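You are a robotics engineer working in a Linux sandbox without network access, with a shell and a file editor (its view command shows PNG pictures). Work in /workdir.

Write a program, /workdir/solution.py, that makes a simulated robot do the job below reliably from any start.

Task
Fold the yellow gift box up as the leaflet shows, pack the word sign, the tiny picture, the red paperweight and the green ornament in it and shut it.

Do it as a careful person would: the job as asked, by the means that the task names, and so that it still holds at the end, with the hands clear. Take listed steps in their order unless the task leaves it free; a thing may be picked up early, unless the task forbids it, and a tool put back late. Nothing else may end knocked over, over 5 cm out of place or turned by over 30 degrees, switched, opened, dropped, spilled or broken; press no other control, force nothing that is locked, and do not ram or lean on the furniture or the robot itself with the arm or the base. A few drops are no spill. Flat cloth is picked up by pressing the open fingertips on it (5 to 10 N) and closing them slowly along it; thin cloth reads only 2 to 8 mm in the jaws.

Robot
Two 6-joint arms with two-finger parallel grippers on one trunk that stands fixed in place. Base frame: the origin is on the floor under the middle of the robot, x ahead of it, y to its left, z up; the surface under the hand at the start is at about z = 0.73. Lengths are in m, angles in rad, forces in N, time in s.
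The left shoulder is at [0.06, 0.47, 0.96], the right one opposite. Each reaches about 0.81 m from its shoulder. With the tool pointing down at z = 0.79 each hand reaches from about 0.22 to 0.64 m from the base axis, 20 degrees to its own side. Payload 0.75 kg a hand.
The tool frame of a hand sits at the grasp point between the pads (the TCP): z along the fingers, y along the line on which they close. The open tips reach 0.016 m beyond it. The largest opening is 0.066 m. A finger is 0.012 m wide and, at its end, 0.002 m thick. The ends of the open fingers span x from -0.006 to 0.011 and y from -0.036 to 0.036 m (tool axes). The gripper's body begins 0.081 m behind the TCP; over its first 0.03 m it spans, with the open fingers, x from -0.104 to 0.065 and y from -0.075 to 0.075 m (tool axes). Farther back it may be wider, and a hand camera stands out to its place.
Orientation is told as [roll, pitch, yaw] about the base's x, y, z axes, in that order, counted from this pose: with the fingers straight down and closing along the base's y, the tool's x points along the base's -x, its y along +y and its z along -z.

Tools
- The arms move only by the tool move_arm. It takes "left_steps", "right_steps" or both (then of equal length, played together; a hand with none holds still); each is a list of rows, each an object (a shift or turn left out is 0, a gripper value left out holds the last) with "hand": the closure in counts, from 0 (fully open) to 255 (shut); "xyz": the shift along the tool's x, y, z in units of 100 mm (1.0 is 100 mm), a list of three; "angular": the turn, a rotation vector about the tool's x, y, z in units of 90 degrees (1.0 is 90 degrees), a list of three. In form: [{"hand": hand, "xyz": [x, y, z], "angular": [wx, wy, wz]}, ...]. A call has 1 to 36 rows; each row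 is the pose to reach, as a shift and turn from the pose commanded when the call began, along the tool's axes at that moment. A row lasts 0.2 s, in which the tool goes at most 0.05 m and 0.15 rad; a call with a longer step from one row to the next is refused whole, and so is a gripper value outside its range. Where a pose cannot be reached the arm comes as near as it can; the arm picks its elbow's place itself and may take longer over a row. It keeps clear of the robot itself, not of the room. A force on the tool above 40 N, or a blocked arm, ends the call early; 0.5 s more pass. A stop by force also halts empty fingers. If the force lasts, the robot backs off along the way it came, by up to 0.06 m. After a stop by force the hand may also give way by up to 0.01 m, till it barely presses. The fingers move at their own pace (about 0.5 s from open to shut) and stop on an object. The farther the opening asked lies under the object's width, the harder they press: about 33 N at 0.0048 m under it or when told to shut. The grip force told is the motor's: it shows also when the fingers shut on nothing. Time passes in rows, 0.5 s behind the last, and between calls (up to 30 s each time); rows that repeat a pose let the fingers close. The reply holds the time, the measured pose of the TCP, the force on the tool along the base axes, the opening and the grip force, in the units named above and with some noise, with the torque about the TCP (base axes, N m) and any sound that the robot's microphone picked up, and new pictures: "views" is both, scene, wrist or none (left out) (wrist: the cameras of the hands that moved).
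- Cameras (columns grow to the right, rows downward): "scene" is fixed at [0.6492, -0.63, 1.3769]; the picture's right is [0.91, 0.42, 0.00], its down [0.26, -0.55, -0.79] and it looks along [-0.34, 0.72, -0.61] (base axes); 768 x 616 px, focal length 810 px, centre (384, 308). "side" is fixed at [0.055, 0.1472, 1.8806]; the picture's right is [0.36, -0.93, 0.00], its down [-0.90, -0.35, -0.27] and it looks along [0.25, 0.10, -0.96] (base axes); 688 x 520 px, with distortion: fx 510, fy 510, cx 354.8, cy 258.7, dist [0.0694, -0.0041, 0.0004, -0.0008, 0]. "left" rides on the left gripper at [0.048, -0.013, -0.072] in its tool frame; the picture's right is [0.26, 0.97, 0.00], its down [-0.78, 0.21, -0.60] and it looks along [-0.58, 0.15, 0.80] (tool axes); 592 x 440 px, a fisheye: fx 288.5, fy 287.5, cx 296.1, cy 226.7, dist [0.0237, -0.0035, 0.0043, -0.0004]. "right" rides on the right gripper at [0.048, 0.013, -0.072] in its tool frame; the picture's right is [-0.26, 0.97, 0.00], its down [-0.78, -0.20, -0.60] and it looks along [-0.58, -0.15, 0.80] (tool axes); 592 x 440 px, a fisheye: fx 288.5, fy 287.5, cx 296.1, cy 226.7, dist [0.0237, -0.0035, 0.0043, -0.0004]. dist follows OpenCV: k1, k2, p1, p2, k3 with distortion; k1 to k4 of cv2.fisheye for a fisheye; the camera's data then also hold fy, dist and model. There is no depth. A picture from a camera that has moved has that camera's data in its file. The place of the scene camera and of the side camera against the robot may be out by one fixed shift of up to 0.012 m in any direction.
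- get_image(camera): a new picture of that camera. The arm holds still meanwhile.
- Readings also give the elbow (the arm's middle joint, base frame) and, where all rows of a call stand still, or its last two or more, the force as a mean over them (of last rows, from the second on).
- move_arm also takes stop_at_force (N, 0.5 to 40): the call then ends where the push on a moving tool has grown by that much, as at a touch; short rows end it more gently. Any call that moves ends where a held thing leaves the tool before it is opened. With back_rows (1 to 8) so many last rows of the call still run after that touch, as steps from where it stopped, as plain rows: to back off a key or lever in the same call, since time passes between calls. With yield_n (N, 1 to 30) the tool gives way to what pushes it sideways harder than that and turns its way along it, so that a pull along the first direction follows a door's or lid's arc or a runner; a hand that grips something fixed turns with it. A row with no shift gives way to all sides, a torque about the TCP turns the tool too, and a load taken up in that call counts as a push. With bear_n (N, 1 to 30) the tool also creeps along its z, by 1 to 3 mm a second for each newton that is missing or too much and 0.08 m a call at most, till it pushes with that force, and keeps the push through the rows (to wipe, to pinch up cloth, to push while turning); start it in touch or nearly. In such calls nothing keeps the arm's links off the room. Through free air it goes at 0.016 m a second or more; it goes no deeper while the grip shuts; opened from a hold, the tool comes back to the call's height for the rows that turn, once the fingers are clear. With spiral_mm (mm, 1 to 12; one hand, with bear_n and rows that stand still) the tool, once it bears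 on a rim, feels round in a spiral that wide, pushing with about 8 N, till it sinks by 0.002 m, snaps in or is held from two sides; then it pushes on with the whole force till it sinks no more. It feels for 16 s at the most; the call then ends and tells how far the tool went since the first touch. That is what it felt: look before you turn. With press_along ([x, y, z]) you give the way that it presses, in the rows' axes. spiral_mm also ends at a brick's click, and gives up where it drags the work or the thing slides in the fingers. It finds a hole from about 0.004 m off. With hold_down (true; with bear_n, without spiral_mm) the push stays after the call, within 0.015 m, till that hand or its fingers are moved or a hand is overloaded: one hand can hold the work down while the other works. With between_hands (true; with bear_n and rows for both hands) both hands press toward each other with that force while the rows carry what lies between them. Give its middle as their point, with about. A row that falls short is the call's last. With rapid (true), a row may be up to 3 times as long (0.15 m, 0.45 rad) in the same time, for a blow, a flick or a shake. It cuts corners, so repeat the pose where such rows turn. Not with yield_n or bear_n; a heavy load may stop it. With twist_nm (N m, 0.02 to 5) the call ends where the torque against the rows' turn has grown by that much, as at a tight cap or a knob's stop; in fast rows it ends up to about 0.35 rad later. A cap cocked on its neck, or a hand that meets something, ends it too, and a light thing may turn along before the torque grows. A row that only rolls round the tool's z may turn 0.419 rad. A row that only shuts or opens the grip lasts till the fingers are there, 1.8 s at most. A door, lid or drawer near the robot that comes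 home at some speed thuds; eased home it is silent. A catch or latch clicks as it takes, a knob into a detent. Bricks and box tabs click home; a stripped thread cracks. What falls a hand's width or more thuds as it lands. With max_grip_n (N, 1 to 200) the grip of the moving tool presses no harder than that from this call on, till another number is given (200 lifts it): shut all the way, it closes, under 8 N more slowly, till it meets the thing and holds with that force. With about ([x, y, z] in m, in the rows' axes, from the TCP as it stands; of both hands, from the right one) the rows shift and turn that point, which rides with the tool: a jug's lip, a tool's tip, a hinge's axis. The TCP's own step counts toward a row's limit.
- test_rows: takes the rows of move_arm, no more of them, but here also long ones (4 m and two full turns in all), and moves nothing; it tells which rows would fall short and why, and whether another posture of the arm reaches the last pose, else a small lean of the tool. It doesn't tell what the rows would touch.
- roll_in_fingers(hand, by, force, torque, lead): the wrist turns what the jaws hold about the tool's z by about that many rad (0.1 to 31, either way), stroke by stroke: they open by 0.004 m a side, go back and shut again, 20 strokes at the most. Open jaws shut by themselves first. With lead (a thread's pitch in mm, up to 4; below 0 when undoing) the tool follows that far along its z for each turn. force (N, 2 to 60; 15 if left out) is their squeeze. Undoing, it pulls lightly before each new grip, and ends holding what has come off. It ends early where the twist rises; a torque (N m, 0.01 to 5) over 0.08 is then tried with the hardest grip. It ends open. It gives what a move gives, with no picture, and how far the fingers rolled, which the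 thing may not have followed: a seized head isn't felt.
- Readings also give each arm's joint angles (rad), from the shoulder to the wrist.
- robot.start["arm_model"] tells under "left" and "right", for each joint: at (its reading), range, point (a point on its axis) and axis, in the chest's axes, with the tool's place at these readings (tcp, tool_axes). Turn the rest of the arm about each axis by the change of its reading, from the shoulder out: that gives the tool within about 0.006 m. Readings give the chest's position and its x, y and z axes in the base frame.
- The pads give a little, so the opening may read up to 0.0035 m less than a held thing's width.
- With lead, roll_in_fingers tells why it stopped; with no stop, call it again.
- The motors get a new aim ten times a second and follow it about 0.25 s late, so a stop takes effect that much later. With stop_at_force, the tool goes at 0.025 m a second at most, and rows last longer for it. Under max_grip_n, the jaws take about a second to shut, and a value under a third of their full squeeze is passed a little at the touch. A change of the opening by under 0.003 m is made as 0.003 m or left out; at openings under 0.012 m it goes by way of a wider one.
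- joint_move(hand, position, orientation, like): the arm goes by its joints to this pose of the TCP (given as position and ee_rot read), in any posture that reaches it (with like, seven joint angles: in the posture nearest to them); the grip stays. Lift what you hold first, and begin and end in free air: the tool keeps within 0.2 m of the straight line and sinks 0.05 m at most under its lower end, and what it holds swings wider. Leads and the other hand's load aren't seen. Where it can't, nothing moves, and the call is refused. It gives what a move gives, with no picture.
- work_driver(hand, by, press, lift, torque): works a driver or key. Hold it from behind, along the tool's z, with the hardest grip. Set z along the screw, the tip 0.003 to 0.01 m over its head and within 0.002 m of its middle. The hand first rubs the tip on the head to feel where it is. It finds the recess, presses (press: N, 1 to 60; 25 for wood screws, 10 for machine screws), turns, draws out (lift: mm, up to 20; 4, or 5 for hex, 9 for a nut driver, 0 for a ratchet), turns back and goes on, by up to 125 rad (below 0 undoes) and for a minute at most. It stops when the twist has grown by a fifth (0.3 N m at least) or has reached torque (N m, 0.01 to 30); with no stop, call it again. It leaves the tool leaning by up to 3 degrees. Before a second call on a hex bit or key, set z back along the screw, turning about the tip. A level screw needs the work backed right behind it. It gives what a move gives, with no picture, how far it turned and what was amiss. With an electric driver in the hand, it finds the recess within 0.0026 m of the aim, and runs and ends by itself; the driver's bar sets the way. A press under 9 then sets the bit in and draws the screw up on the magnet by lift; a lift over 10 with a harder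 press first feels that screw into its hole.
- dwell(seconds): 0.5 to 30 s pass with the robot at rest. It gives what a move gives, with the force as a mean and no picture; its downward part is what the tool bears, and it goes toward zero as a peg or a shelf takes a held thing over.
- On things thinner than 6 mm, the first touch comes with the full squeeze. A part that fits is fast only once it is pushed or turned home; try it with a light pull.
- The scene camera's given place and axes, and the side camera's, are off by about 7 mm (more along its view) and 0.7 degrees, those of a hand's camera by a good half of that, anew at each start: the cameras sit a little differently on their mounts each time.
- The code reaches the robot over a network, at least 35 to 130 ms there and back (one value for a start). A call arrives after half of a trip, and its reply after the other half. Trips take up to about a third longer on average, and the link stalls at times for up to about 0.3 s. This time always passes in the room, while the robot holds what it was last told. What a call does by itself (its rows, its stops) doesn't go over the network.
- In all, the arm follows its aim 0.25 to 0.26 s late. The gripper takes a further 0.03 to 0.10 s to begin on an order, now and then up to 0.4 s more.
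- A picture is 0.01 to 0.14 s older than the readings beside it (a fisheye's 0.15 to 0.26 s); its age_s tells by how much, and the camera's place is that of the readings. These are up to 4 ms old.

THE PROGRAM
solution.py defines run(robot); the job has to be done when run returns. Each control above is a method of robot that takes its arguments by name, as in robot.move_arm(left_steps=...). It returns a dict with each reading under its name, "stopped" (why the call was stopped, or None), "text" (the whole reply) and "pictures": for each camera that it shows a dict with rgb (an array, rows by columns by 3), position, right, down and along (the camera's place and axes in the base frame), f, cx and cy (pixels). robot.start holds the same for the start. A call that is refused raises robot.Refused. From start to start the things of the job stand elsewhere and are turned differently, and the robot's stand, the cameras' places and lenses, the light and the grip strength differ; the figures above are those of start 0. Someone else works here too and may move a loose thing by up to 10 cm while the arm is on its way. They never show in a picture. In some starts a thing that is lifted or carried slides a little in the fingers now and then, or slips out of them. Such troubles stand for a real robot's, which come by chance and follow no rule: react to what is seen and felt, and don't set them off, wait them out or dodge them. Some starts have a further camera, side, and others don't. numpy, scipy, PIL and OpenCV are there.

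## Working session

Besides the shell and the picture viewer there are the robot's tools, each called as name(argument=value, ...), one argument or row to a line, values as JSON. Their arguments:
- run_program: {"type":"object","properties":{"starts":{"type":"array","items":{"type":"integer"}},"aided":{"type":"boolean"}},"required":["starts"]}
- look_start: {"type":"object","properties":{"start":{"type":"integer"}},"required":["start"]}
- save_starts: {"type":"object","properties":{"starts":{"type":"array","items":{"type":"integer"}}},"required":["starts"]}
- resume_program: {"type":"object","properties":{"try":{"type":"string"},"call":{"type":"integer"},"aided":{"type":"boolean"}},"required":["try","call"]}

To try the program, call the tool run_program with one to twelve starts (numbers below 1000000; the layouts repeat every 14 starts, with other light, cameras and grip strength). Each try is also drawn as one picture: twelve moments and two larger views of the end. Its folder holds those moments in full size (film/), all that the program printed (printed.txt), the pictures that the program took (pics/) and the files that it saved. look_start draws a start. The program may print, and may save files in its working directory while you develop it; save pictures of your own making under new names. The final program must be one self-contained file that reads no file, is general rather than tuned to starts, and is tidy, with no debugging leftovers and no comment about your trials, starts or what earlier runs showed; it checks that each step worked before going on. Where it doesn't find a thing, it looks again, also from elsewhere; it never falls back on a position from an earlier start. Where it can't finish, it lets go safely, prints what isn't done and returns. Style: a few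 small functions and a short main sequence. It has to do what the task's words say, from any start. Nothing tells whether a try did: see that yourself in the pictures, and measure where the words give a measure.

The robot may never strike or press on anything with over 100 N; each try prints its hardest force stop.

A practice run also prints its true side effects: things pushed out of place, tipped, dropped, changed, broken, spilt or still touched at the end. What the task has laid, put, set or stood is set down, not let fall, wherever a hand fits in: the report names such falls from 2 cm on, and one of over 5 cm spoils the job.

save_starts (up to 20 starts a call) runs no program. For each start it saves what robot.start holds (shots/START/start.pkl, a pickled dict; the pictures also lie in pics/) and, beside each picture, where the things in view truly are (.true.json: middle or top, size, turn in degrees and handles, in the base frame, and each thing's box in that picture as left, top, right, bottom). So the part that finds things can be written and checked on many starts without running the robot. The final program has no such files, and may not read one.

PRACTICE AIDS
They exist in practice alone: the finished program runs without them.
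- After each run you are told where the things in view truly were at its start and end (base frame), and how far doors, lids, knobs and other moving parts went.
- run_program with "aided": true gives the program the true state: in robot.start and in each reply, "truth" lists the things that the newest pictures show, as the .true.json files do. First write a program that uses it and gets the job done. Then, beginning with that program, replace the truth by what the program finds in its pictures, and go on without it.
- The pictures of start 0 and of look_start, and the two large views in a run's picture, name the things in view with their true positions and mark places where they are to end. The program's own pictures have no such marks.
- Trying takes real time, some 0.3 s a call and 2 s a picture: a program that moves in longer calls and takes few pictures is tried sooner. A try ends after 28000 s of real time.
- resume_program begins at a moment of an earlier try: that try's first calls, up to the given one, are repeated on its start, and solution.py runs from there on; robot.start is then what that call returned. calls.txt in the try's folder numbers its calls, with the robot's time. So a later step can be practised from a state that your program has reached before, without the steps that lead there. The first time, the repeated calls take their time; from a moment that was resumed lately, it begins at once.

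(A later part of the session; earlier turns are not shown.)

```bash
cd /workdir && cat src/p8.py
```

```text
# ---------------------------------------------------------------- folding the lid

def front_pinches(job, box, moves=(np.eye(4),)):
    return lambda arm: pinches(job, box, arm, [('front', x, -92) for x in (30, 0, 55)], [90], moves)


def secure(job, planner, station):
    """Holds the box by its front wall at a station and looks again. Gives the other arm and what was chosen for it."""
    found = settle(job, planner, STATIONS[station])
    job.pinch(found.hold)
    job.weigh_down(12)
    job.observe({name: job.box.angles[name] for name in ('back', 'lid')})
    return found.arm, found.choice


def raise_stroke(box, R):
    arc = [(-125, 135, 3.5), (-98, 135, 3.5)] + [(-98 + a / 12, 135 - a / 10, a) for a in range(9, 109, 9)]
    return [box.tool((x, 70.6 + r * cos(a), r * sin(a)), R, toe(R)) for x, r, a in arc]


def plan_raise(job, box):
    options = []
    for swing, tilt, spin in product((-30, -50, -70), (45, 35), (0, 180)):
        R = lean(turn(Z, swing) @ X, tilt) @ turn(Z, spin)
        poses = raise_stroke(box, R)
        options.append((abs(swing + 30) / 10 + (45 - tilt) / 3 + spin / 90, R, poses[::3] + poses[-1:], 0))
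    return plan(job, options, front_pinches(job, box, [np.eye(4), box.tipped(-72, 17)]))


def raise_lid(job, name, tried):
    """Tips the box to get a finger under the lid, and swings the lid and the back wall up."""
    _, arm, R, hold = settle(job, lambda box: plan_raise(job, box), STATIONS['lid'])
    poses = raise_stroke(job.box, R)
    job.pinch(hold)
    job.go(hold.arm, job.box.tipped(-72, 17) @ hold.pose, step=5, free=False)
    job.descend(arm, poses[0], 0, slanting=True)
    job.go(arm, *poses[:2], step=5, free=False)
    job.go(hold.arm, hold.pose, step=5, free=False)
    job.weigh_down(12)
    job.go(arm, *poses[2:], free=False)
    job.wait(10)
    job.go(arm, *poses[-2:-7:-1], rest=0)
    job.go(arm, backed(poses[-6], 80))
    job.let_go()


def flap_stroke(box, name, cant, flip, lower):
    """The poses that turn a pinched flap of the lid over, while the lid is lowered by some degrees."""
    s = side_of(name)
    spot, into = ((103 * s, 210), (-s * sin(cant), -cos(cant), 0)) if s else ((0, 257), (sin(cant), -cos(cant), 0))
    return [astride(box.bent({name: a, 'back': box.angles['back'] - lower * min(a, 60) / 60}), name, spot, into, flip)
            for a in np.linspace(box.angles[name], 145 if s else 104, 16)]


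def plan_flap(job, box, name):
    options, cants = [], (0, 20, -20, 35) if name == 'tuck' else (30, 25, 35, 20, 45)
    for choice in product(cants, (1, -1), (0, -15, 15, 30)):
        poses = flap_stroke(box, name, *choice)
        options.append((abs(choice[0] - cants[0]) / 5 + abs(choice[2]) / 5, choice, [backed(poses[0], 60)] + poses[::3], 20))
    return plan(job, options, front_pinches(job, box))


def turn_flap(job, name, tried):
    arm, choice = secure(job, lambda box: plan_flap(job, box, name), 'lid')
    poses = flap_stroke(job.box, name, *choice)
    job.clamp(arm, poses[0], OPEN)
    job.go(arm, *poses[1:], free=False)
    job.wait(10)
    job.go(arm, *poses[-2:8:-1], free=False)
    job.let_go()


def mash_stroke(box, name, R, last=157):
    """The poses and forces that press the lid down by a standing wing's edge and then fold that wing far over."""
    flap, first, poses, forces = Flap(name, 190), box.angles[name], [], []
    steps = [(1, first, 25, 0), (1, first, 8, 0)] + [(share, first, 0, 1) for share in np.linspace(1, 0, 5)] + [(0, first, 0, 4)]
    steps += [(0, a, 0, np.interp(a, (100, 125, 160), (8, 3, 0))) for a in np.linspace(first, last, 13)]
    for share, a, lift, press in steps:
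        slope = max(148 - a, 0)
        radius = flap.length - 9 * cos(slope)
        tip = flap.under(a, radius) - flap.out(a + 90) * 9 * sin(slope) + Z * lift
        poses.append(box.tool(apply(folded({crease: share * box.angles[crease] for crease in ('back', 'lid')})['lid'], tip), R, toe(R)))
        forces.append(box.way(flap.out(a + 90) * min(150, 5 * (a - first)) / radius - flap.out(a) * press))
    return poses, forces


def plan_mash(job, box, name):
    options = []
    for tilt, swing, spin in product((38, 30), (0, 30, -30), (0, 90, -90, 180)):
        R = lean(turn(Z, swing) @ PANELS[name].way, tilt) @ turn(Z, spin)
        options.append((abs(tilt - 38) / 4 + abs(swing) / 8, R, mash_stroke(box, name, R)[0][::4], 0))
    return plan(job, options, front_pinches(job, box))


def mash_wing(job, name, tried):
    """Sharpens a wing's crease against the table, so that the wing clears the side wall."""
    arm, R = secure(job, lambda box: plan_mash(job, box, name), 'lid')
    poses, forces = mash_stroke(job.box, name, R, min(157 + 4 * tried, 168))
    job.descend(arm, poses[0], 0)
    job.bear(arm, poses, forces, toe(R))
    job.wait(10)
    job.go(arm, *poses[-3:7:-2], moved(poses[8], Z * 90), step=10)
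    job.let_go()


# ---------------------------------------------------------------- packing

def gripping(place, spin, pitch, roll, opening):
    """The tool's pose for a gift that stands at a place."""
    height = place.floor + 8 + max(0, opening / 2 * abs(sin(roll)) - 2)
    aside = turn(Z, spin) @ Y * -10 * sin(roll)
    return place.tool(aside + Z * height, turn(Z, spin) @ turn(X, roll) @ turn(Y, pitch) @ DOWN, TIP - Z * 5)


def clearance(T, opening, points):
    """How far (mm) the points stay outside the fingers; below zero if they are in the way."""
    x, y, z = (apply(inv(T), points) * 1000 - TIP).T
    up = np.clip(-z / 64, 0, 1)
    return np.max([np.abs(x) - 6 - 21 * up, np.abs(y) - opening / 2 - 2 - 26 * up, opening / 2 - np.abs(y), z], 0).min()


def plan_pack(job, name):
    """The arm, if any, its poses for taking a gift and for setting it down, and the gift's place in the box."""
    gift, box, best = GIFTS[name], job.box, (0, None, None, None, None)
    slot = Place(*box.point((*gift.slot, 0))[:2], box.yaw, CARD)
    things = cloud(box.standing(), *job.table.tall, *[place.solid(GIFTS[other]) for other, place in job.gifts.items() if other != name])

    def grips(arm, place, pitch, rolls, opening):
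        for spin, roll in product(range(0, 360, 180 if gift.length > gift.width else np.clip(gift.symmetry, 30, 90)), rolls):
            T = gripping(place, spin, pitch, roll, opening)
            hulls, room = arm.sweep([T, moved(T, Z * 60)], opening)
            if room > 0:
                room = min(room, 20, 3 * distance(things, hulls), 12 + 1.5 * clearance(T, opening, things.data)) - abs(roll) / 3
            yield room, T

    for arm, pitch in product(job.arms, (0, 10, -10, 20, -20, 30, -30)):
        take, put = (max(options, key=lambda option: option[0]) for options in (
            grips(arm, job.gifts[name], pitch, (0, 8, -8, 14, -14, 19, -19), min(gift.width + 22, OPEN)),
            grips(arm, slot, pitch, (0, 6, -6, 12, -12), gift.width + 7)))
        worth = min(take[0], put[0]) + (take[0] + put[0]) / 10 - abs(pitch) / 8 - 12 * (arm is job.left)
        if worth > best[0]:
            best = worth, arm, take[1], put[1], slot
    return best[1:]


def draw_nearer(job, name):
    """Drags a gift a little way towards the right shoulder, with a fingertip on its nearer end."""
    gift, place, arm = GIFTS[name], job.gifts[name], job.right
    ends = [place.point((s * (gift.length - gift.width) / 2, 0, place.floor + gift.height)) for s in (1, -1)]
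    end = min(ends, key=lambda end: norm(end - arm.shoulder))
    outward = unit((end - arm.shoulder) * (1, 1, 0))
    R = lean(outward, 45)
    T = pose(end + (outward * 4 - R @ toe(R)) / 1000, R)
    job.press(Hold(0, arm, T, toe(R), None), 6)
    job.bear(arm, [moved(T, -outward * mm) for mm in range(0, 48, 4)], [-Z * 6 - outward * 2] * 12, toe(R))
    job.let_go()
    job.gifts[name] = Place(*(place.point((0, 0, 0)) - outward * 0.025)[:2])


def find_gift(job, name, near):
    """Looks for a gift around a place; if it is not there, more widely and from elsewhere."""
    gift, arm = GIFTS[name], job.right
    job.park(job.left)
    for reach, way in zip((40, 130, 130, 220, 220), ((0.15, 20, 0, 0), (0.22, 15, 0, 0), (0.18, 25, 35, 0), (0.3, 10, -25, 0), (0.3, 20, 25, 0))):
        place = spot_gift(job.look(arm, near.point((0, 0, 20)), *way), gift, near, reach)
        if reach > 40 and place.score > 0.25:
            place = spot_gift(job.look(arm, place.point((0, 0, 20)), 0.15, *way[1:]), gift, place, 40)
        if place.score > 0.32:
            job.gifts[name] = place
            return
    raise Trouble('the %s is not to be seen' % name)


def is_packed(job, name):
    """Whether a gift stands in the box, clear of where the lid's flaps come."""
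    points = job.box.local(job.gifts[name].solid(GIFTS[name]))
    return (np.abs(points[:, :2] - (0, 3)) < (71, 59)).all()


def move_gift(job, name):
    """Takes a gift, after a last look from just above it, and sets it down in the box."""
    gift, place = GIFTS[name], job.gifts[name]
    arm, take, put, slot = plan_pack(job, name)
    if not arm:
        return draw_nearer(job, name)
    job.park(job.other(arm))
    job.fly(arm, moved(take, Z * 65), gift.width + 22, rest=2)
    seen = spot_gift(job.snap(arm), gift, place, 20)
    if seen.score < 0.25 or gap(seen.T, place.T)[0] > 0.008:
        return
    job.go(arm, moved(take, Z * 20), moved(take, Z * 5), step=10)
    job.go(arm, take, step=3)
    job.go(arm, take, grip=0, rest=3, free=False)
    high, job.slipped = [moved(T, Z * (52 - foot.floor)) for T, foot in ((take, place), (put, slot))], False
    try:
        route = [arm.chain(q)[0] for q in np.linspace(*map(arm.joints, high), 9)]
        for T in [moved(T, Z * 1000 * (height - T[2, 3])) for T, height in zip(route, np.linspace(*high, 9)[:, 2, 3])]:
            if job.slipped or arm.opening < gift.width / 2:
                return
            job.go(arm, T, step=20, rest=0, free=False)
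            job.gifts[name] = Place(*T[:2, 3])
        job.go(arm, moved(put, Z * 20))
        job.go(arm, moved(put, Z), step=5)
        job.gifts[name] = slot
    finally:
        job.go(arm, moved(arm.pose, -Z), grip=gift.width + 9, rest=2, free=False)
        job.rise(arm, 80)


def pack(job):
    settle(job, lambda box: Plan(20, None, None, None), STATIONS['pack'])
    for name in GIFTS:
        find_gift(job, name, Place(*job.table.board.mean(0)[:2]))
    for name in list(GIFTS) * 2:
        for tried in range(9):
            find_gift(job, name, job.gifts[name])
            if is_packed(job, name):
                break
            if tried == 8:
                raise Trouble('the %s is not in the box' % name)
            move_gift(job, name)
    job.around = job.table.tall
    job.let_go()
    job.observe()


# ---------------------------------------------------------------- shutting

# The stages of tucking in: the lid's angle ajar, the opening, the tilt, the press, and the share of the push that is kept.
TUCK = ([(19, opening, 0, 1, 1) for opening in (60, 54, 49, 45, 41, 41)] + [(ajar, 41, 19 - ajar, 2, 1) for ajar in (15.5, 12, 9, 9)]
        + [(9, 46, 9, 3, 0.6), (9, 53, 7, 3, 0.3), (9, 60, 2, 3, 0), (8, OPEN, -6, 3, 0)])


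def swing_strokes(box, R):
    """The poses that get a fingertip behind the lid's left edge, swing the lid up and over, and bring it half down."""
    def on_lid(slope, x, off):
        back = min(slope - box.angles['lid'], 88)
        return apply(folded({'back': back, 'lid': slope - back})['lid'], (x, np.interp(box.angles['lid'], (15, 45), (215, 177)), -off))

    first = box.angles['back'] + box.angles['lid']
    over = [on_lid(a, np.interp(a, (20, 60, 88, 108), (-78, -68, -68, -43)), np.interp(a, (20, 88, 95), (14, 8, 0)))
            for a in np.linspace(first + 8, max(123, first + 8), 14)]
    under = [on_lid(first, x, 25) * (1, 1, first > 20) for x in np.linspace(-110, over[0][0] - 3, 5)]
    return [[box.tool(tip, R, toe(R)) for tip in part] for part in (under, over, np.linspace(over[-1], (-43, 15, 76), 8))]


def plan_swing(job, box):
    options = []
    for swing, tilt, spin in product((-20, -40, 0), (45, 35), (0, 180)):
        R = lean(turn(Z, swing) @ X, tilt) @ turn(Z, spin)
        options.append((abs(swing + 20) / 10 + (45 - tilt) / 3 + spin / 90, R, sum(swing_strokes(box, R), [])[::-2], 0))
    found = plan(job, options, lambda arm: [hold for hold in pinches(job, box, arm, [('front', 52, -97)], [90])
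                                            if -0.7 < box.way(X) @ hold.pose[:3, 2] < -0.5])
    return found._replace(worth=min(found.worth, plan_tuck(job, box).worth))


def swing_lid(job):
    """Swings the lid over. The hand at the front wall leaves before the lid reaches it; the other one stays on the lid."""
    arm, R = secure(job, lambda box: plan_swing(job, box), 'pack')
    box, (_, holder, grip, _, _), (under, over, down) = job.box, job.hold, swing_strokes(job.box, R)
    if box.angles['back'] + box.angles['lid'] > 20:
        job.descend(arm, under[0], 0)
        job.go(arm, under[-1], step=8)
    else:
        job.skim(arm, under, [0 * Z] * len(under), 0, toe(R))
    job.go(arm, *over, step=12, free=False)
    job.wait(10)
    job.go(holder, grip, step=3, free=False)
    job.go(holder, grip, grip=20, rest=3, free=False)
    job.go(holder, backed(grip, 20), moved(backed(grip, 40), box.way((70, -20, 30))))
    job.go(arm, *down, step=8, free=False)
    job.box, job.hold = box.bent({'back': 89, 'lid': 62}), None


def straddle(box, x, cant, ajar, opening, tilt):
    """The tool's pose with one fingertip on the lid, which is some degrees ajar, and the other one before its tuck."""
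    R = lean(Y, tilt, X) @ turn(Y, cant)
    return box.tool((x, 70.6 - 86 * cos(ajar), 43.5 + 86 * sin(ajar)), R, fingertip(R, Y, opening))


def plan_tuck(job, box):
    def props(arm):
        for tilt, swing, spin in product((35, 45), (0, 30, 50), (0, 180)):
            R = lean(turn(Z, swing) @ -Y, tilt) @ turn(Z, spin)
            T = box.tool((30, 81, 28), R, toe(R))
            hulls, room = arm.sweep([T, moved(T, box.way(Y * 15 + Z * 75))], 0)
            if room > 3 and arm is job.left:
                yield Hold(min(room, 25) - swing / 10 - (tilt - 35) / 5, arm, T, toe(R), hulls[0])

    return plan(job, [(abs(x - 35) / 15 + abs(cant - 15) / 5, (x, cant), [straddle(box, x, cant, *stage[:3]) for stage in TUCK[::-2]], OPEN)
                      for x, cant in product((35, 20), (0, 10, 20))], props)


def tuck_in(job):
    """One finger lowers the lid and the other one bends the tuck back past the front wall, while the back wall is propped.

    The tuck is bent no farther than it must be, as it is its spring that keeps the lid shut.
    """
    _, arm, choice, (_, other, prop, tip, _) = plan_tuck(job, job.box)
    job.fly(arm, moved(straddle(job.box, *choice, 19, OPEN, 0), Z * 75), OPEN, rest=2)
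    before, box = job.box, track(job.box, [job.snap(arm)], ['lid'])
    job.box, prop, top = box, box.T @ inv(before.T) @ prop, straddle(box, *choice, 19, OPEN, 0)
    job.go(arm, moved(top, Z * 30))
    job.go(arm, top, step=5, free=False)
    job.rise(other)
    behind = moved(prop, box.way(Y * 15))
    job.descend(other, behind, 0)
    job.go(other, behind, prop, step=5, free=False)
    push, stay = Strut(arm, TIP, box.way(Y)), Strut(other, tip, box.way(-Y))
    for ajar, arm.grip, tilt, press, share in TUCK:
        push.force, stay.force = push.force * share, stay.force * share
        job.play({arm: push.orders(straddle(box, *choice, ajar, arm.grip, tilt), -Z * press), other: stay.orders(prop)})
        push.learn()
        stay.learn()
    poses = [straddle(box, *choice, ajar, OPEN, -6) for ajar in (6, 4, 2, 1, 0, 0, 0)]
    job.bear(arm, poses, [-Z * f for f in (4, 5, 6, 8, 10, 12, 12)], fingertip(top[:3, :3], box.way(Y), OPEN))
    job.wait(25)
    job.go(other, behind, step=8, free=False)
    job.rise(other)
    job.park(other)
    job.rise(arm)


def lid_ajar(box):
    return 180 - box.angles['back'] - box.angles['lid']


def shut_lid(job, name, tried):
    """Shuts the lid, or only presses it home if its tuck is already in."""
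    if lid_ajar(job.box) < 12:
        R = lean(Y, 15)
        job.press(Hold(0, job.right, job.box.tool((10, -42, 42), R, toe(R)), toe(R), None), 14)
        job.wait(25)
    else:
        swing_lid(job)
        tuck_in(job)
    job.let_go()
    job.wait(20)
```

```bash
cd /workdir && cat exp3.py && cat dev2.py && cat full_dev.py && cat lg.py tr.sh t9.py && ls runs | tail -8
```

```text
from dev2 import *
def trial(job, arm, name, y, flip, tilt, press, N, step, split=True):
    box, way = job.box, PANELS[name].way
    R = lean(way, tilt, Y*flip); finger = fingertip(R, -way, 56)
    angles=np.r_[[0]*7, 0:3:step, 3:10:max(1,step)]
    poses, ways = prise_stroke(box, name, y, R, angles)
    seating = np.r_[0.25,.5,1,1,.67,.33,.17, [0] * len(angles)]*press
    forces = [Z * (min(a, 0.8) - p) - w * N for a, w, p in zip(angles, ways, seating)]
    nearing = [moved(poses[0], ways[0] * mm) for mm in np.r_[np.linspace(8, 0, 4), 0, 0]]
    lift = job.skim(arm, nearing, [forces[7] * share for share in (0, 0, 0.2, 0.6, 1)], 56, finger)
    poses = [moved(T, Z * (lift - 1)) for T in poses]
    def st(): t=box.local(arm.point(fingertip(R, -way, arm.opening))); return ' %.1f/%.1f g%.1f |'%(t[0],t[2],job.D.reply[arm.name+'_grasp_force'])
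    o='lift %.1f'%lift+st(); n=len(angles)
    cuts=[0,4,7]+[int(np.searchsorted(angles,a)) for a in (.5,1,2,4)]+[n] if split else [0,n]
    cuts=sorted(set(cuts))
    for a,b in zip(cuts,cuts[1:]): job.bear(arm,poses[a:b],forces[a:b],finger); o+=st()
    job.call('get_image',camera='scene'); job.say('t%d p%d N%.1f s%.1f:'%(tilt,press,N,step),o,'=>',job.angles(SIDES),job.D.truth['yellow gift box']['tilt'])
    job.go(arm, moved(arm.pose, box.way(-way*3-Z*18)), step=6, free=False)
    job.go(arm, moved(arm.pose, box.way(-way*25)), step=8, grip=56, free=False)
    job.go(arm, moved(arm.pose, Z*50))
def series(job, variants, name='right side'):
    _, arm, (y, R, push), hold = plan_prise(job, job.box, name); flip=1 if np.allclose(R,lean(PANELS[name].way,7,Y)) else -1
    job.say(arm.name,y,flip); job.press(hold, 20, against=-job.box.way(PANELS[name].way)*2.5)
    def true(): t=job.D.truth['yellow gift box']; return np.array([*t['centre'][:2],t['yaw']])
    job.call('get_image',camera='scene'); t0=true(); b0=job.box
    for v in variants:
        trial(job,arm,name,y,flip,*v); job.call('get_image',camera='scene')
        job.box=b0.at(*(np.array([b0.x,b0.y,b0.yaw])+true()-t0))
"""Development wrapper: logs estimates against the truth, saves state for resuming."""
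import pickle, copy, traceback, time, sys, os
import box as B
from box import *
np.set_printoptions(precision=3,suppress=True,linewidth=200)
TRUE={'front':'front wall','top':'wall top','inner':'inner wall','back':'back wall','lid':'lid','tuck':'lid flap','left wing':'left lid wing','right wing':'right lid wing'}
def short(n): return {'lid':'LID','tuck':'TK','front':'FW','back':'BW','top':'WT','inner':'IW'}.get(n) or ''.join(w[0] for w in n.split()).upper()
class Dev(Job):
    def __init__(s,robot,run=None):
        super().__init__(robot); s.D=D=type('D',(),{})(); D.log=[]; D.truth={}; D.pics=[]; D.n=0; D.time=robot.start['time']; D.out=open('log.txt','w'); D.tr=open('trace.txt','w'); D.reply=robot.start; D.t0=time.time(); D.peek=True; D.spent=[0,0]
        if run:
            L=pickle.load(open('/workdir/runs/%s/log.pkl'%run,'rb')); t=robot.start['time']
            k=max(i for i in range(len(L)) if abs(L[i]['time']-t)<=min(abs(l['time']-t) for l in L)+1e-6); D.log=L[:k+1]
            s.__dict__.update(pickle.loads(L[k]['state'])); s.table,s.around=[l for l in D.log if l.get('table')][-1]['table']; D.truth=L[k]['truth']; D.n=L[k]['n']; s.say('restored',k,L[k]['time'],t,L[k].get('tag'))
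        else: s.note(robot.start)
    def say(s,*a): print(*a,file=s.D.out,flush=True); print(*a,file=s.D.tr,flush=True)
    def state(s): return pickle.dumps({k:v for k,v in s.__dict__.items() if k not in('robot','D','table','around')})
    def note(s,r):
        D=s.D; D.time=r.get('time',D.time)
        for t in r.get('truth',[]): D.truth[t['name'].replace('yellow gift box ','')]=t
    def mark(s,tag,quiet=False):
        D=s.D; D.log.append(dict(time=D.time,n=D.n,state=s.state(),truth=dict(D.truth),tag=tag,table=(s.table,s.around) if s.table and not any(l.get('table') and l['table'][0] is s.table for l in D.log) else None))
        if not quiet: s.say('== %s: call %d, %.0f s, real %.0f (moves %.0f pics %.0f)'%(tag,D.n,D.time,time.time()-D.t0,*D.spent))
    def call(s,control,**kw):
        D=s.D; t=time.time(); r=super().call(control,**kw); D.spent[control=='get_image']+=time.time()-t; D.n+=1; s.note(r)
        if control=='get_image':
            for cam,p in r['pictures'].items():
                with open('pics.stream','ab') as f: pickle.dump(dict(n=D.n,cam=cam,picture={**p,'rgb':cv2.imencode('.png',p['rgb'])[1]},state=s.state(),truth=dict(D.truth)),f)
                D.pics.append(0)
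        else:
            D.reply=r; extra=[l for l in r['text'].split('\n') if not l.strip().startswith(('left_','right_','time','chest','left joints','right joints','stops so far','hardest press'))]
            if 1:
                for a in s.arms:
                    if a.name+'_steps' in kw:
                        R=s.box.T[:3,:3].T; f=[s.box.local(a.point((0,k*a.opening/2,16))).round(1) for k in (1,-1)]
                        print('%d %s r%d'%(D.n,a.name[0],len(kw[a.name+'_steps'])),*f[:1+(a.opening>1)],'F',(R@r[a.name+'_wrist_force']).round(),'o %.1f g %.1f'%(a.opening,r[a.name+'_grasp_force']),'miss',(R@(a.pose[:3,3]-a.chain(a.goal+a.offset)[0][:3,3])*1000).round(1),file=D.tr,flush=True)
            if extra: s.say('   >> call %d'%D.n,' | '.join(extra)[:200])
        return r
    def play(s,orders,**kw):
        N=max(map(len,orders.values())); m=1e9
        for i in list(range(0,N,3))+[N-1]:
            H=[np.vstack(a.hull((orders[a][min(i,len(orders[a])-1)]-a.load-a.sag if a in orders else a.q)+a.offset)) for a in s.arms]; m=min(m,distance(cloud(H[0]),H[1]))
        if m<10: s.say('   !! hands within %.0f mm at call %d'%(m,s.D.n))
        return super().play(orders,**kw)
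    def true(s,n):
        t=s.D.truth.get(TRUE.get(n,n)) or s.D.truth.get(n+' wall'); return t['now'] if t and 'now' in t else np.nan
    def angles(s,names=NAMES[1:]): return ' '.join('%s%.0f'%(short(n),s.true(n)) for n in names if abs(s.true(n))>.5)
    def info(s):
        t=s.D.truth.get('yellow gift box'); return '(%.3f %.3f %.1f tilt %s)'%(*t['centre'][:2],t['yaw'],t['tilt']) if t else ''
    def peek(s,tag=''):
        if s.D.peek and s.D.truth: s.call('get_image',camera='scene'); s.say('  ',tag,s.angles(),s.info(),'open %.1f %.1f'%(s.left.opening,s.right.opening))
    def wait(s,seconds):
        super().wait(seconds)
        if seconds>10 or getattr(s.D,'peek_all',0): s.peek('held')
    def survey(s):
        super().survey(); s.say('survey',round(s.box.x,3),round(s.box.y,3),round(s.box.yaw,1),s.info(),len(s.table.board)); s.mark('survey')
    def observe(s,expected={},*a,**k):
        n=len(s.D.pics); super().observe(expected,*a,**k); b=s.box
        s.say('  seen %.3f %.3f %.1f'%(b.x,b.y,b.yaw),s.info(),' '.join('%s %.0f/%.0f'%(short(k),b.angles[k],s.true(k)) for k in NAMES[1:] if k in expected or abs(b.angles[k]-s.true(k))>7),'views %d cert %.2f'%(len(s.D.pics)-n,B.last_cert),'call %d'%s.D.n); s.mark('seen',True)
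    def save(s): pickle.dump(s.D.log,open('log.pkl','wb')); f=open('pics.stream','ab+'); f.seek(0); pickle.dump([pickle.load(f) for _ in s.D.pics],open('pics.pkl','wb')); os.remove('pics.stream')
def traced(g,name,show=lambda r,a:''):
    f=getattr(B,name)
    def w(*a,**k):
        r=f(*a,**k); t=show(r,a)
        if t is not None: g.say('  %s'%name,t)
        return r
    setattr(B,name,w)
def stepped(g,name):
    f=getattr(B,name)
    def w(job,*a):
        g.mark('%s %s'%(name,a[0] if a and isinstance(a[0],str) else ''))
        try: return f(job,*a)
        except Trouble as t: g.say('  TROUBLE',t,[(x.name,x.lineno) for x in traceback.extract_tb(t.__traceback__)[1:4]]); raise
    setattr(B,name,w)
def brief(c):
    if isinstance(c,np.ndarray): return str(c[:,2].round(1))+'x%+.0f'%c[2,0] if c.shape==(3,3) else ''
    if isinstance(c,tuple): return ','.join(map(brief,c))
    if isinstance(c,Flap): return 'y%.0f'%c.crease[1]
    return str(c) if isinstance(c,(int,float)) else ''
def tell(p,box):
    if not p.arm: return 'none'
    h=p.hold; return '%.0f %s %s hold %s %s'%(p.worth,p.arm.name,brief(p.choice),box.local(apply(h.pose,h.finger/1000))[:2].round(),(box.T[:3,:3].T@h.pose[:3,2]).round(1))
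def instrument(g):
    import importlib
    cert=B.certainty
    def c(*a): B.last_cert=cert(*a); return B.last_cert
    B.certainty=c; B.print=lambda *a:(g.say('  PRINT',*a),print(*a))
    traced(g,'settle',lambda r,a:tell(r,g.box))
    def gift(r,a):
        p=g.gifts[a[1]]; t=g.D.truth.get(a[1]); l=g.box.local(p.point((0,0,0)))
        return '%s %.2f f%d err(%.0f %.0f) in box (%.0f %.0f %.0f) call %d'%(a[1],p.score,p.floor,(p.x-t['centre'][0])*1e3,(p.y-t['centre'][1])*1e3,l[0],l[1],p.yaw-g.box.yaw,g.D.n) if t else a[1]
    traced(g,'find_gift',gift)
    for n in ('swivel','prise_side','mash_wing','move_gift','draw_nearer','fold_side','fold_ear','fold_front','stand_front','latch_front','carry','raise_lid','turn_flap','mash_flap','pack_gift','shut_lid','swing_lid','tuck_in'):
        if hasattr(B,n): stepped(g,n)
def drive(robot,main,run=None):
    import importlib; keep=dict(B.__dict__)
    g=Dev(robot,run); instrument(g)
    try: main(g); g.mark('end')
    except Exception as e: g.say('FAILED',repr(e),[(f.name,f.lineno) for f in traceback.extract_tb(e.__traceback__)]); print('FAILED',repr(e))
    finally: g.save(); B.__dict__.update(keep)
class Stub:
    Refused=KeyError
    def __init__(s,n): s.start=pickle.load(open('/workdir/shots/%d/start.pkl'%n,'rb'))
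class Dry(Job):
    """Follows orders perfectly, to check plans offline."""
    def __init__(s,n):
        super().__init__(Stub(1)); s.box,s.table=pickle.load(open('/workdir/tables.pkl','rb'))[n]; s.around=s.table.tall+s.table.low; s.calls=0; s.heard='click'; s.near=60
        for a in s.arms: a.q=a.goal=a.joints(pose([0.3,-0.3*a.side,0.98],DOWN))
    def play(s,orders,**kw):
        N=max(map(len,orders.values()))
        for i in list(range(0,N,3))+[N-1]:
            H=[np.vstack(a.hull((orders[a][min(i,len(orders[a])-1)]-a.load-a.sag if a in orders else a.q)+a.offset)) for a in s.arms]; m=distance(cloud(H[0]),H[1]); s.near=min(s.near,m)
            if m<10: print('   !! hands %.0f'%m,[f.name for f in traceback.extract_stack()[-5:-1]])
        for a in orders: a.force=0; a.q=a.goal; a.opening=a.grip or getattr(s,'held',0)
        s.calls+=1
    def clamp(s,arm,T,opening=46): s.descend(arm,T,opening,slanting=True); s.go(arm,T,grip=0); arm.opening=3
    def wait(s,t): s.held=0
    def snap(s,arm): pass
    def observe(s,expected={}):
        free=[a for a in s.arms if not s.hold or a is not s.hold.arm]; spot=np.mean([PANELS[name].outline.mean(0) for name in expected or ['base']], 0) / 2
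        for arm,way in zip(free*2,LOOKS[:2]):
            try: s.look(arm,s.box.point((*spot,20)),*way)
            except Trouble as t: print('   look:',t)
            if len(free)>1: s.park(arm)
        s.box=s.box.bent(expected)
import sys; sys.path.insert(0,'/workdir')
from dev2 import *
def main(g):
    g.survey(); B.fold_sides(g); B.fold_ears(g); B.fold_front_wall(g); B.fold_lid(g); B.pack(g); B.shut(g); g.peek('end')
def run(robot): drive(robot,main)
"""Compact view of logs: lg.py run starts [from-step]"""
import sys,re
run=sys.argv[1]
for k in sys.argv[2].split(','):
    print('--- start',k); out=''; on=len(sys.argv)<4
    for l in open('runs/%s_start%s/log.txt'%(run,k)):
        l=l.rstrip()
        if not on and sys.argv[3] in l and l.startswith('=='): on=True
        if not on: continue
        m=re.match(r'== (.*): call (\d+)',l)
        if m:
            n=m.group(1).strip(); n=re.sub(r'(left|right) (front |back )?(\w)\w+$',lambda x:(x.group(1)[0]+(x.group(2) or ' ')[0].strip()+x.group(3)).upper(),n)
            out+=(' ' if n in('carry','swivel','stand_front','latch_front','swing_lid','tuck_in') else '\n')+'%s@%s'%(n,m.group(2)); continue
        if l.startswith('  seen'):
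            m=re.match(r'  seen (\S+) (\S+) (\S+) (\(.*?\))? ?(.*?) ?views (\d+) cert (\S+)',l); out+=' [%s%s c%s]'%(m.group(5),' v'+m.group(6) if m.group(6)!='2' else '',m.group(7)[2:])
        elif l.startswith('  settle'): out+=' w'+''.join(l.split()[1:3])[:3]
        elif l.startswith('   held'): out+=' held('+' '.join(x for x in re.findall(r'[A-Z]+-?\d+',l) if int(re.search(r'-?\d+',x).group())>100 or x.startswith(('FW9','FW8','TK','LID','BW')) and abs(int(re.search(r'-?\d+',x).group()))>3)+')'
        elif 'PRINT' in l: pass
        elif 'TROUBLE' in l: out+=' !!'+l[10:75]
        else: out+=' '+l.strip()[:(110 if 'stopped' in l else 170)]
    print(out.strip())
tr () 
{ 
    awk -v a=$2 -v b=$3 '$1+0>=a && $1+0<=b' runs/$1/trace.txt | sed -E 's/ +/ /g; s/\[ /[/g; s/ \]/]/g; s/\. / /g; s/\.\]/]/g'
}
from dev2 import *
from multiprocessing import Pool
import io,contextlib
TG={}
def f(n):
    g=Dry(n); t=time.time(); o=io.StringIO(); keep=dict(B.__dict__)
    import json,glob
    for fn in sorted(glob.glob('shots/%d/pics/*.true.json'%n)):
        J=json.load(open(fn)); J=J if isinstance(J,list) else J.get('things',J)
        for x in J:
            if x['name'] in GIFTS: TG[x['name']]=Place(x['centre'][0]+.004,x['centre'][1]+.004,x['yaw'],BOARD,1)
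    def find(job,name,near): job.gifts.setdefault(name,TG[name]); job.gifts[name].score=1; job.look(job.right,near.point((0,0,20)),.15,20,0,0)
    B.find_gift=find; B.spot_gift=lambda v,gift,p,r:p; B.track=lambda b,*a:b
    pp=B.plan_pack
    def plan_pack(job,name):
        r=pp(job,name); job.held=GIFTS[name].width; print(name.split()[1][:4],r[0].name[0],r[1][:3,2].round(1),(job.box.T[:3,:3].T@r[2][:3,:3])[:,1:].T.round(1).ravel(),end=';'); return r
    B.plan_pack=plan_pack
    g.say=lambda *a:print(*a,end=';'); 
    traced(g,'settle',lambda r,a:'%.3f %.3f %.0f %s'%(g.box.x,g.box.y,g.box.yaw,(tell(r,g.box).replace('array','').replace(' ','')[:int(os.environ.get('W',3))] if r.hold else ''))); traced(g,'carry',lambda r,a:''); traced(g,'plan_swivel',lambda r,a:'%.0f %s piv %s to %.3f %.3f %.0f push %s'%(r.worth,r.arm.name,g.box.local(apply(r.hold.pose,r.hold.finger/1000))[:2].round(),r.choice[0][-1].x,r.choice[0][-1].y,r.choice[0][-1].yaw,g.box.local(r.choice[1][0][:3,3]).round()))
    with contextlib.redirect_stdout(o):
        try: exec(sys.argv[1],B.__dict__,dict(g=g))
        except Exception as e: print('FAILED',repr(e),[(f.name,f.lineno) for f in traceback.extract_tb(e.__traceback__)])
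    B.__dict__.update(keep)
    return '%d: %s calls %d near %.0f t %.0f'%(n,o.getvalue().replace('  settle',''),g.calls,g.near,time.time()-t)
if __name__=='__main__':
    for r in Pool(2).map(f,eval(sys.argv[2])): print(r)
090_start3
090_start4
090_start6
090_start7
090_start8
090_start9
091_start1
091_start11
```

```bash
cd /workdir && for d in runs/091_*; do echo == $d; cat $d/printed.txt | cut -c1-200 | head -50; done
```

```text
== runs/091_start1
FAILED Trouble('a hand fell short')
== runs/091_start11
```

```bash
cd /workdir && for d in runs/091_*; do echo == $d; cat $d/log.txt | cut -c1-260 | head -30; done; cat solution.py
```

```text
== runs/091_start1
survey 0.298 0.099 -46.6 (0.292 0.093 -47.0 tilt 0) 1852
== survey: call 30, 95 s, real 100 (moves 63 pics 16)
left 50 1
t7 p6 N5.5 s0.3: lift -0.1 -124.5/0.3 g3.1 | -124.2/-0.9 g4.6 | -124.3/-0.8 g4.6 | -124.0/-0.4 g3.9 | -123.9/1.4 g4.1 | -124.1/4.4 g4.5 | -124.2/8.9 g3.6 | -122.1/30.8 g2.8 | => RS8 LS1 8
t7 p10 N5.5 s0.3: lift 0.6 -124.2/0.2 g3.7 | -124.2/-0.9 g4.2 | -124.3/-0.8 g4.2 | -124.2/0.3 g4.5 | -124.1/2.4 g3.7 | -124.1/5.4 g5.1 | -123.9/9.8 g4.5 | -121.7/32.2 g3.3 | => RS8 LS1 9
t7 p6 N9.0 s0.3: lift 0.2 -124.2/0.4 g5.5 | -124.0/-0.1 g5.7 | -124.1/-0.2 g5.8 | -124.0/0.1 g5.5 | -124.0/1.6 g5.4 | -123.8/4.8 g5.2 | -123.7/9.6 g4.8 | -121.4/32.5 g3.3 | => RS8 LS1 9
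   >> call 107 left hand out of reach, approached as far as the arm can: row 3 (row 3: the arm would meet the robot's body; short by 0.004 m and 0.0 rad)
FAILED Trouble('a hand fell short') [('drive', 98), ('main', 4), ('series', 27), ('trial', 10), ('skim', 914), ('descend', 905), ('go', 332), ('play', 44), ('play', 299), ('unplayed', 306)]
== runs/091_start11
survey 0.38 0.067 -59.7 (0.377 0.061 -60.0 tilt 0) 1812
== survey: call 30, 87 s, real 93 (moves 58 pics 16)
left 0 1
t7 p6 N5.5 s0.3: lift -0.9 -122.5/-0.0 g3.5 | -122.8/-1.3 g3.2 | -122.8/-1.2 g2.8 | -122.8/-0.3 g1.6 | -122.7/2.3 g2.3 | -122.5/5.4 g2.0 | -122.4/9.1 g2.0 | -120.3/31.8 g1.3 | => RS9 LS1 9
t7 p10 N5.5 s0.3: lift -0.7 -122.7/0.9 g1.9 | -122.7/-1.0 g2.7 | -122.7/-1.0 g3.2 | -122.7/0.9 g2.1 | -122.7/2.1 g2.7 | -122.6/4.9 g1.7 | -122.7/9.6 g3.5 | -120.5/31.8 g1.3 | => RS9 LS1 9
t7 p6 N9.0 s0.3: lift -1.2 -122.5/0.7 g4.8 | -122.7/-1.0 g4.6 | -122.6/-1.1 g5.4 | -122.9/0.0 g3.8 | -122.8/1.4 g4.2 | -122.5/5.3 g4.0 | -122.6/10.0 g3.3 | -120.4/31.7 g2.7 | => RS9 LS1 9
t15 p6 N5.5 s0.3: lift -0.4 -122.9/0.1 g2.5 | -122.9/-0.8 g3.6 | -122.9/-0.8 g3.2 | -123.0/0.7 g2.6 | -122.6/2.7 g2.5 | -123.0/6.1 g2.6 | -122.7/10.1 g1.6 | -120.3/32.0 g1.9 | => RS8 LS1 9
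t2 p6 N5.5 s0.3: lift -0.4 -123.3/1.0 g2.2 | -123.2/-1.1 g3.2 | -123.2/-1.1 g3.4 | -123.1/1.2 g1.9 | -123.2/3.6 g2.7 | -123.1/6.5 g2.5 | -122.8/10.4 g1.6 | -120.7/31.5 g1.0 | => RS9 LS1 9
t7 p6 N5.5 s1.0: lift -1.1 -123.2/0.3 g2.3 | -121.1/31.5 g1.2 | => RS8 LS1 9
t7 p6 N9.0 s1.0: lift -0.8 -123.2/0.7 g4.7 | -120.9/31.9 g2.7 | => RS9 LS1 9
t15 p10 N9.0 s1.0: lift 0.1 -123.1/0.7 g4.9 | -120.5/31.9 g2.4 | => RS9 LS1 9
t25 p10 N7.0 s1.0: lift -0.0 -122.0/1.1 g3.7 | -120.2/33.7 g2.6 | => RS9 LS2 9
== end: call 223, 340 s, real 471 (moves 418 pics 32)
import sys; sys.path.insert(0,'/workdir')
from exp3 import *
def main(g):
    g.survey(); series(g,[(7,6,5.5,.3),(7,10,5.5,.3),(7,6,9,.3),(15,6,5.5,.3),(2,6,5.5,.3),(7,6,5.5,1,False),(7,6,9,1,False),(15,10,9,1,False),(25,10,7,1,False)])
def run(robot): drive(robot,main)
```

```bash
cd /workdir && python3 lg.py 090 0,1,3,4,6,7 2>&1 | cut -c1-330 | grep -E "start|prise|fold_ear|fold_side"
```

```text
--- start 0
prise_side RS@30 swivel@30 [ c91] w28l [LS 0/0 RS 12/11 c90]
prise_side LS@103 w25r [LS 13/13 RS 17/16 c89]
fold_side LS@139 w25l held(LS155) [LS 92/92 LFE -33/-33 LBE -33/-33 c91]
fold_side RS@168 w22r held(RS159) [RS 96/95 RFE -41/-41 RBE -42/-41 c90]
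fold_ear RFE@199 carry@199 [ c82] w17r held(RFE153) [RS 87/87 RFE 91/92 c86]
fold_ear RBE@240 w25l held(RBE154) [RS 87/88 RBE 92/92 c86]
fold_ear LBE@266 w27l held(LBE145) [LS 84/84 LBE 87/86 c87]
fold_ear LFE@293 carry@293 [ c83] w13r held(LFE158) [LS 87/86 LFE 94/94 c90]
--- start 1
prise_side RS@30 w20l [LS 1/1 RS 1/-0 c78]
prise_side RS@65 w21l [LS -0/1 RS 1/-0 c79]
prise_side RS@101 w20l [LS 1/1 RS 1/-0 c78]
prise_side RS@137 w20l [LS 1/1 RS 0/-0 c79]
prise_side RS@170 w20l [LS 1/1 RS 2/-0 c78]
prise_side RS@205 w20l [LS 0/1 RS 2/-0 c79]
prise_side RS@242 w21l [LS 1/1 RS 2/-0 c80] FAILED Trouble('the crease of the right side is not folded') [('drive', 98), ('main', 4), ('fold_sides', 1746), ('insist', 1739)]
--- start 3
prise_side RS@30 swivel@30 [ c93] w28l [LS 0/1 RS 6/7 c92]
prise_side RS@105 w28l [LS -2/-0 RS 10/12 c92]
prise_side LS@142 w26r [LS 12/13 RS 16/17 c92]
fold_side RS@178 w26r held(RS158) [RS 94/95 RFE -40/-40 RBE -41/-40 c90]
fold_side LS@207 w24l held(LS158) [LS 94/95 LFE -41/-41 LBE -40/-41 c91]
fold_ear RFE@236 carry@236 [ c82] w27r held(RS103) [RS 94/95 RFE 4/4 c89]
fold_ear RFE@277 w27r held(RFE164) [RS 82/81 RFE 98/98 c85]
fold_ear RBE@303 w25l held(RBE152) [RS 88/88 RBE 91/91 c88]
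fold_ear LBE@329 w27l held(LBE164) [LS 82/82 LBE 98/99 c89]
fold_ear LFE@355 carry@355 [ c81] w12r held(LFE157) [LS 86/86 LFE 92/94 c91]
--- start 4
prise_side RS@30 swivel@30 [ c88] w28l [LS 1/1 RS 6/6 c88]
prise_side RS@107 w28l [LS -2/-0 RS 11/12 c88]
prise_side LS@140 w26r [LS 12/12 RS 17/17 c83]
fold_side RS@175 w26r held(RS158) [RS 93/94 RFE -38/-39 RBE -39/-39 c86]
fold_side LS@204 w25l held(LS158) [LS 93/94 LFE -40/-40 LBE -40/-40 c86]
fold_ear RFE@233 carry@233 [ c78] w27r held(RFE158) [RS 83/82 RFE 95/94 c83]
fold_ear RBE@274 w25l held(RBE149) [RS 89/88 RBE 89/89 c84]
fold_ear LBE@300 w27l held(LBE144) [LS 83/83 LBE 84/86 c88]
fold_ear LFE@327 carry@327 [ c80] w17r held(LFE158) [LS 87/87 LFE 94/95 c89]
--- start 6
prise_side RS@30 swivel@30 [ c94] w28l [LS 0/0 RS 12/11 c93]
prise_side LS@105 w26r [LS 12/14 RS 16/16 c92]
fold_side LS@140 w26l held(LS156) [LS 93/94 LFE -36/-37 LBE -36/-37 c93]
fold_side RS@169 w22r held(RS159) [RS 96/95 RFE -42/-43 RBE -43/-43 c90]
fold_ear RFE@200 carry@200 [ c80] w23r held(RS134) [RS 95/95 RFE -6/-7 c88]
fold_ear RFE@245 w27r held(RFE168) [RS 82/81 RFE 101/101 c87]
fold_ear RBE@271 w25l held(RFE101 RBE154) [RS 88/88 RBE 92/92 c88]
fold_ear LBE@297 w27l held(LBE156 RFE101) [LS 82/82 LBE 93/93 c89]
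fold_ear LFE@323 carry@323 [ c83] w11r held(LFE167 RFE101) [LS 86/86 LFE 99/100 c89]
--- start 7
prise_side RS@30 w24l [LS 1/1 RS 4/5 c94]
prise_side RS@66 w27l [LS 1/-0 RS 11/13 c94]
prise_side LS@101 w21r [LS 15/14 RS 16/17 c93]
fold_side LS@138 w19l held(LS157) [LS 93/94 LFE -38/-39 LBE -38/-39 c91]
fold_side RS@167 carry@167 [ c84] w22r held(RS159) [RS 94/95 RFE -42/-42 RBE -38/-42 c87]
fold_ear RFE@213 carry@213 [ c81] w16r held(RFE158) [RS 87/87 RFE 94/94 c85]
fold_ear RBE@256 carry@256 [ c85] w25l held(RBE157) [RS 87/87 RBE 94/94 c87]
fold_ear LBE@297 w27l >> call 306 stopped in row 17 (left hand): the force on the tool passed its limit at 41 N (the readings are fr !!a hand was stopped by force [('fold_ear', 1304), ('bear', 339), ( [LS 95/94 LBE 2/3 c85]
fold_ear LBE@319 carry@319 [ c87] w27l held(LBE158) [LS 81/81 LBE 94/94 c86]
fold_ear LFE@361 !!there is no place where both hands reach the box [('fold_ear', 12 [LS 80/81 LFE -38/-38 c87]
fold_ear LFE@367 !!there is no place where both hands reach the box [('fold_ear', 12 [LS 81/81 LFE -37/-38 c87]
fold_ear LFE@373 !!there is no place where both hands reach the box [('fold_ear', 12 [LS 81/81 LFE -38/-38 c87]
fold_ear LFE@379 !!there is no place where both hands reach the box [('fold_ear', 12 [LS 81/81 LFE -38/-38 c88]
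fold_ear LFE@385 !!there is no place where both hands reach the box [('fold_ear', 12 [LS 82/81 LFE -38/-38 c86]
fold_ear LFE@391 !!there is no place where both hands reach the box [('fold_ear', 12 [LS 81/81 LFE -38/-38 c87]
fold_ear LFE@397 !!there is no place where both hands reach the box [('fold_ear', 12 [LS 81/81 LFE -38/-38 c87] FAILED Trouble('the crease of the left front ear is not folded') [('drive', 98), ('main', 4), ('fold_ears', 1753), ('insist', 1739)]
```

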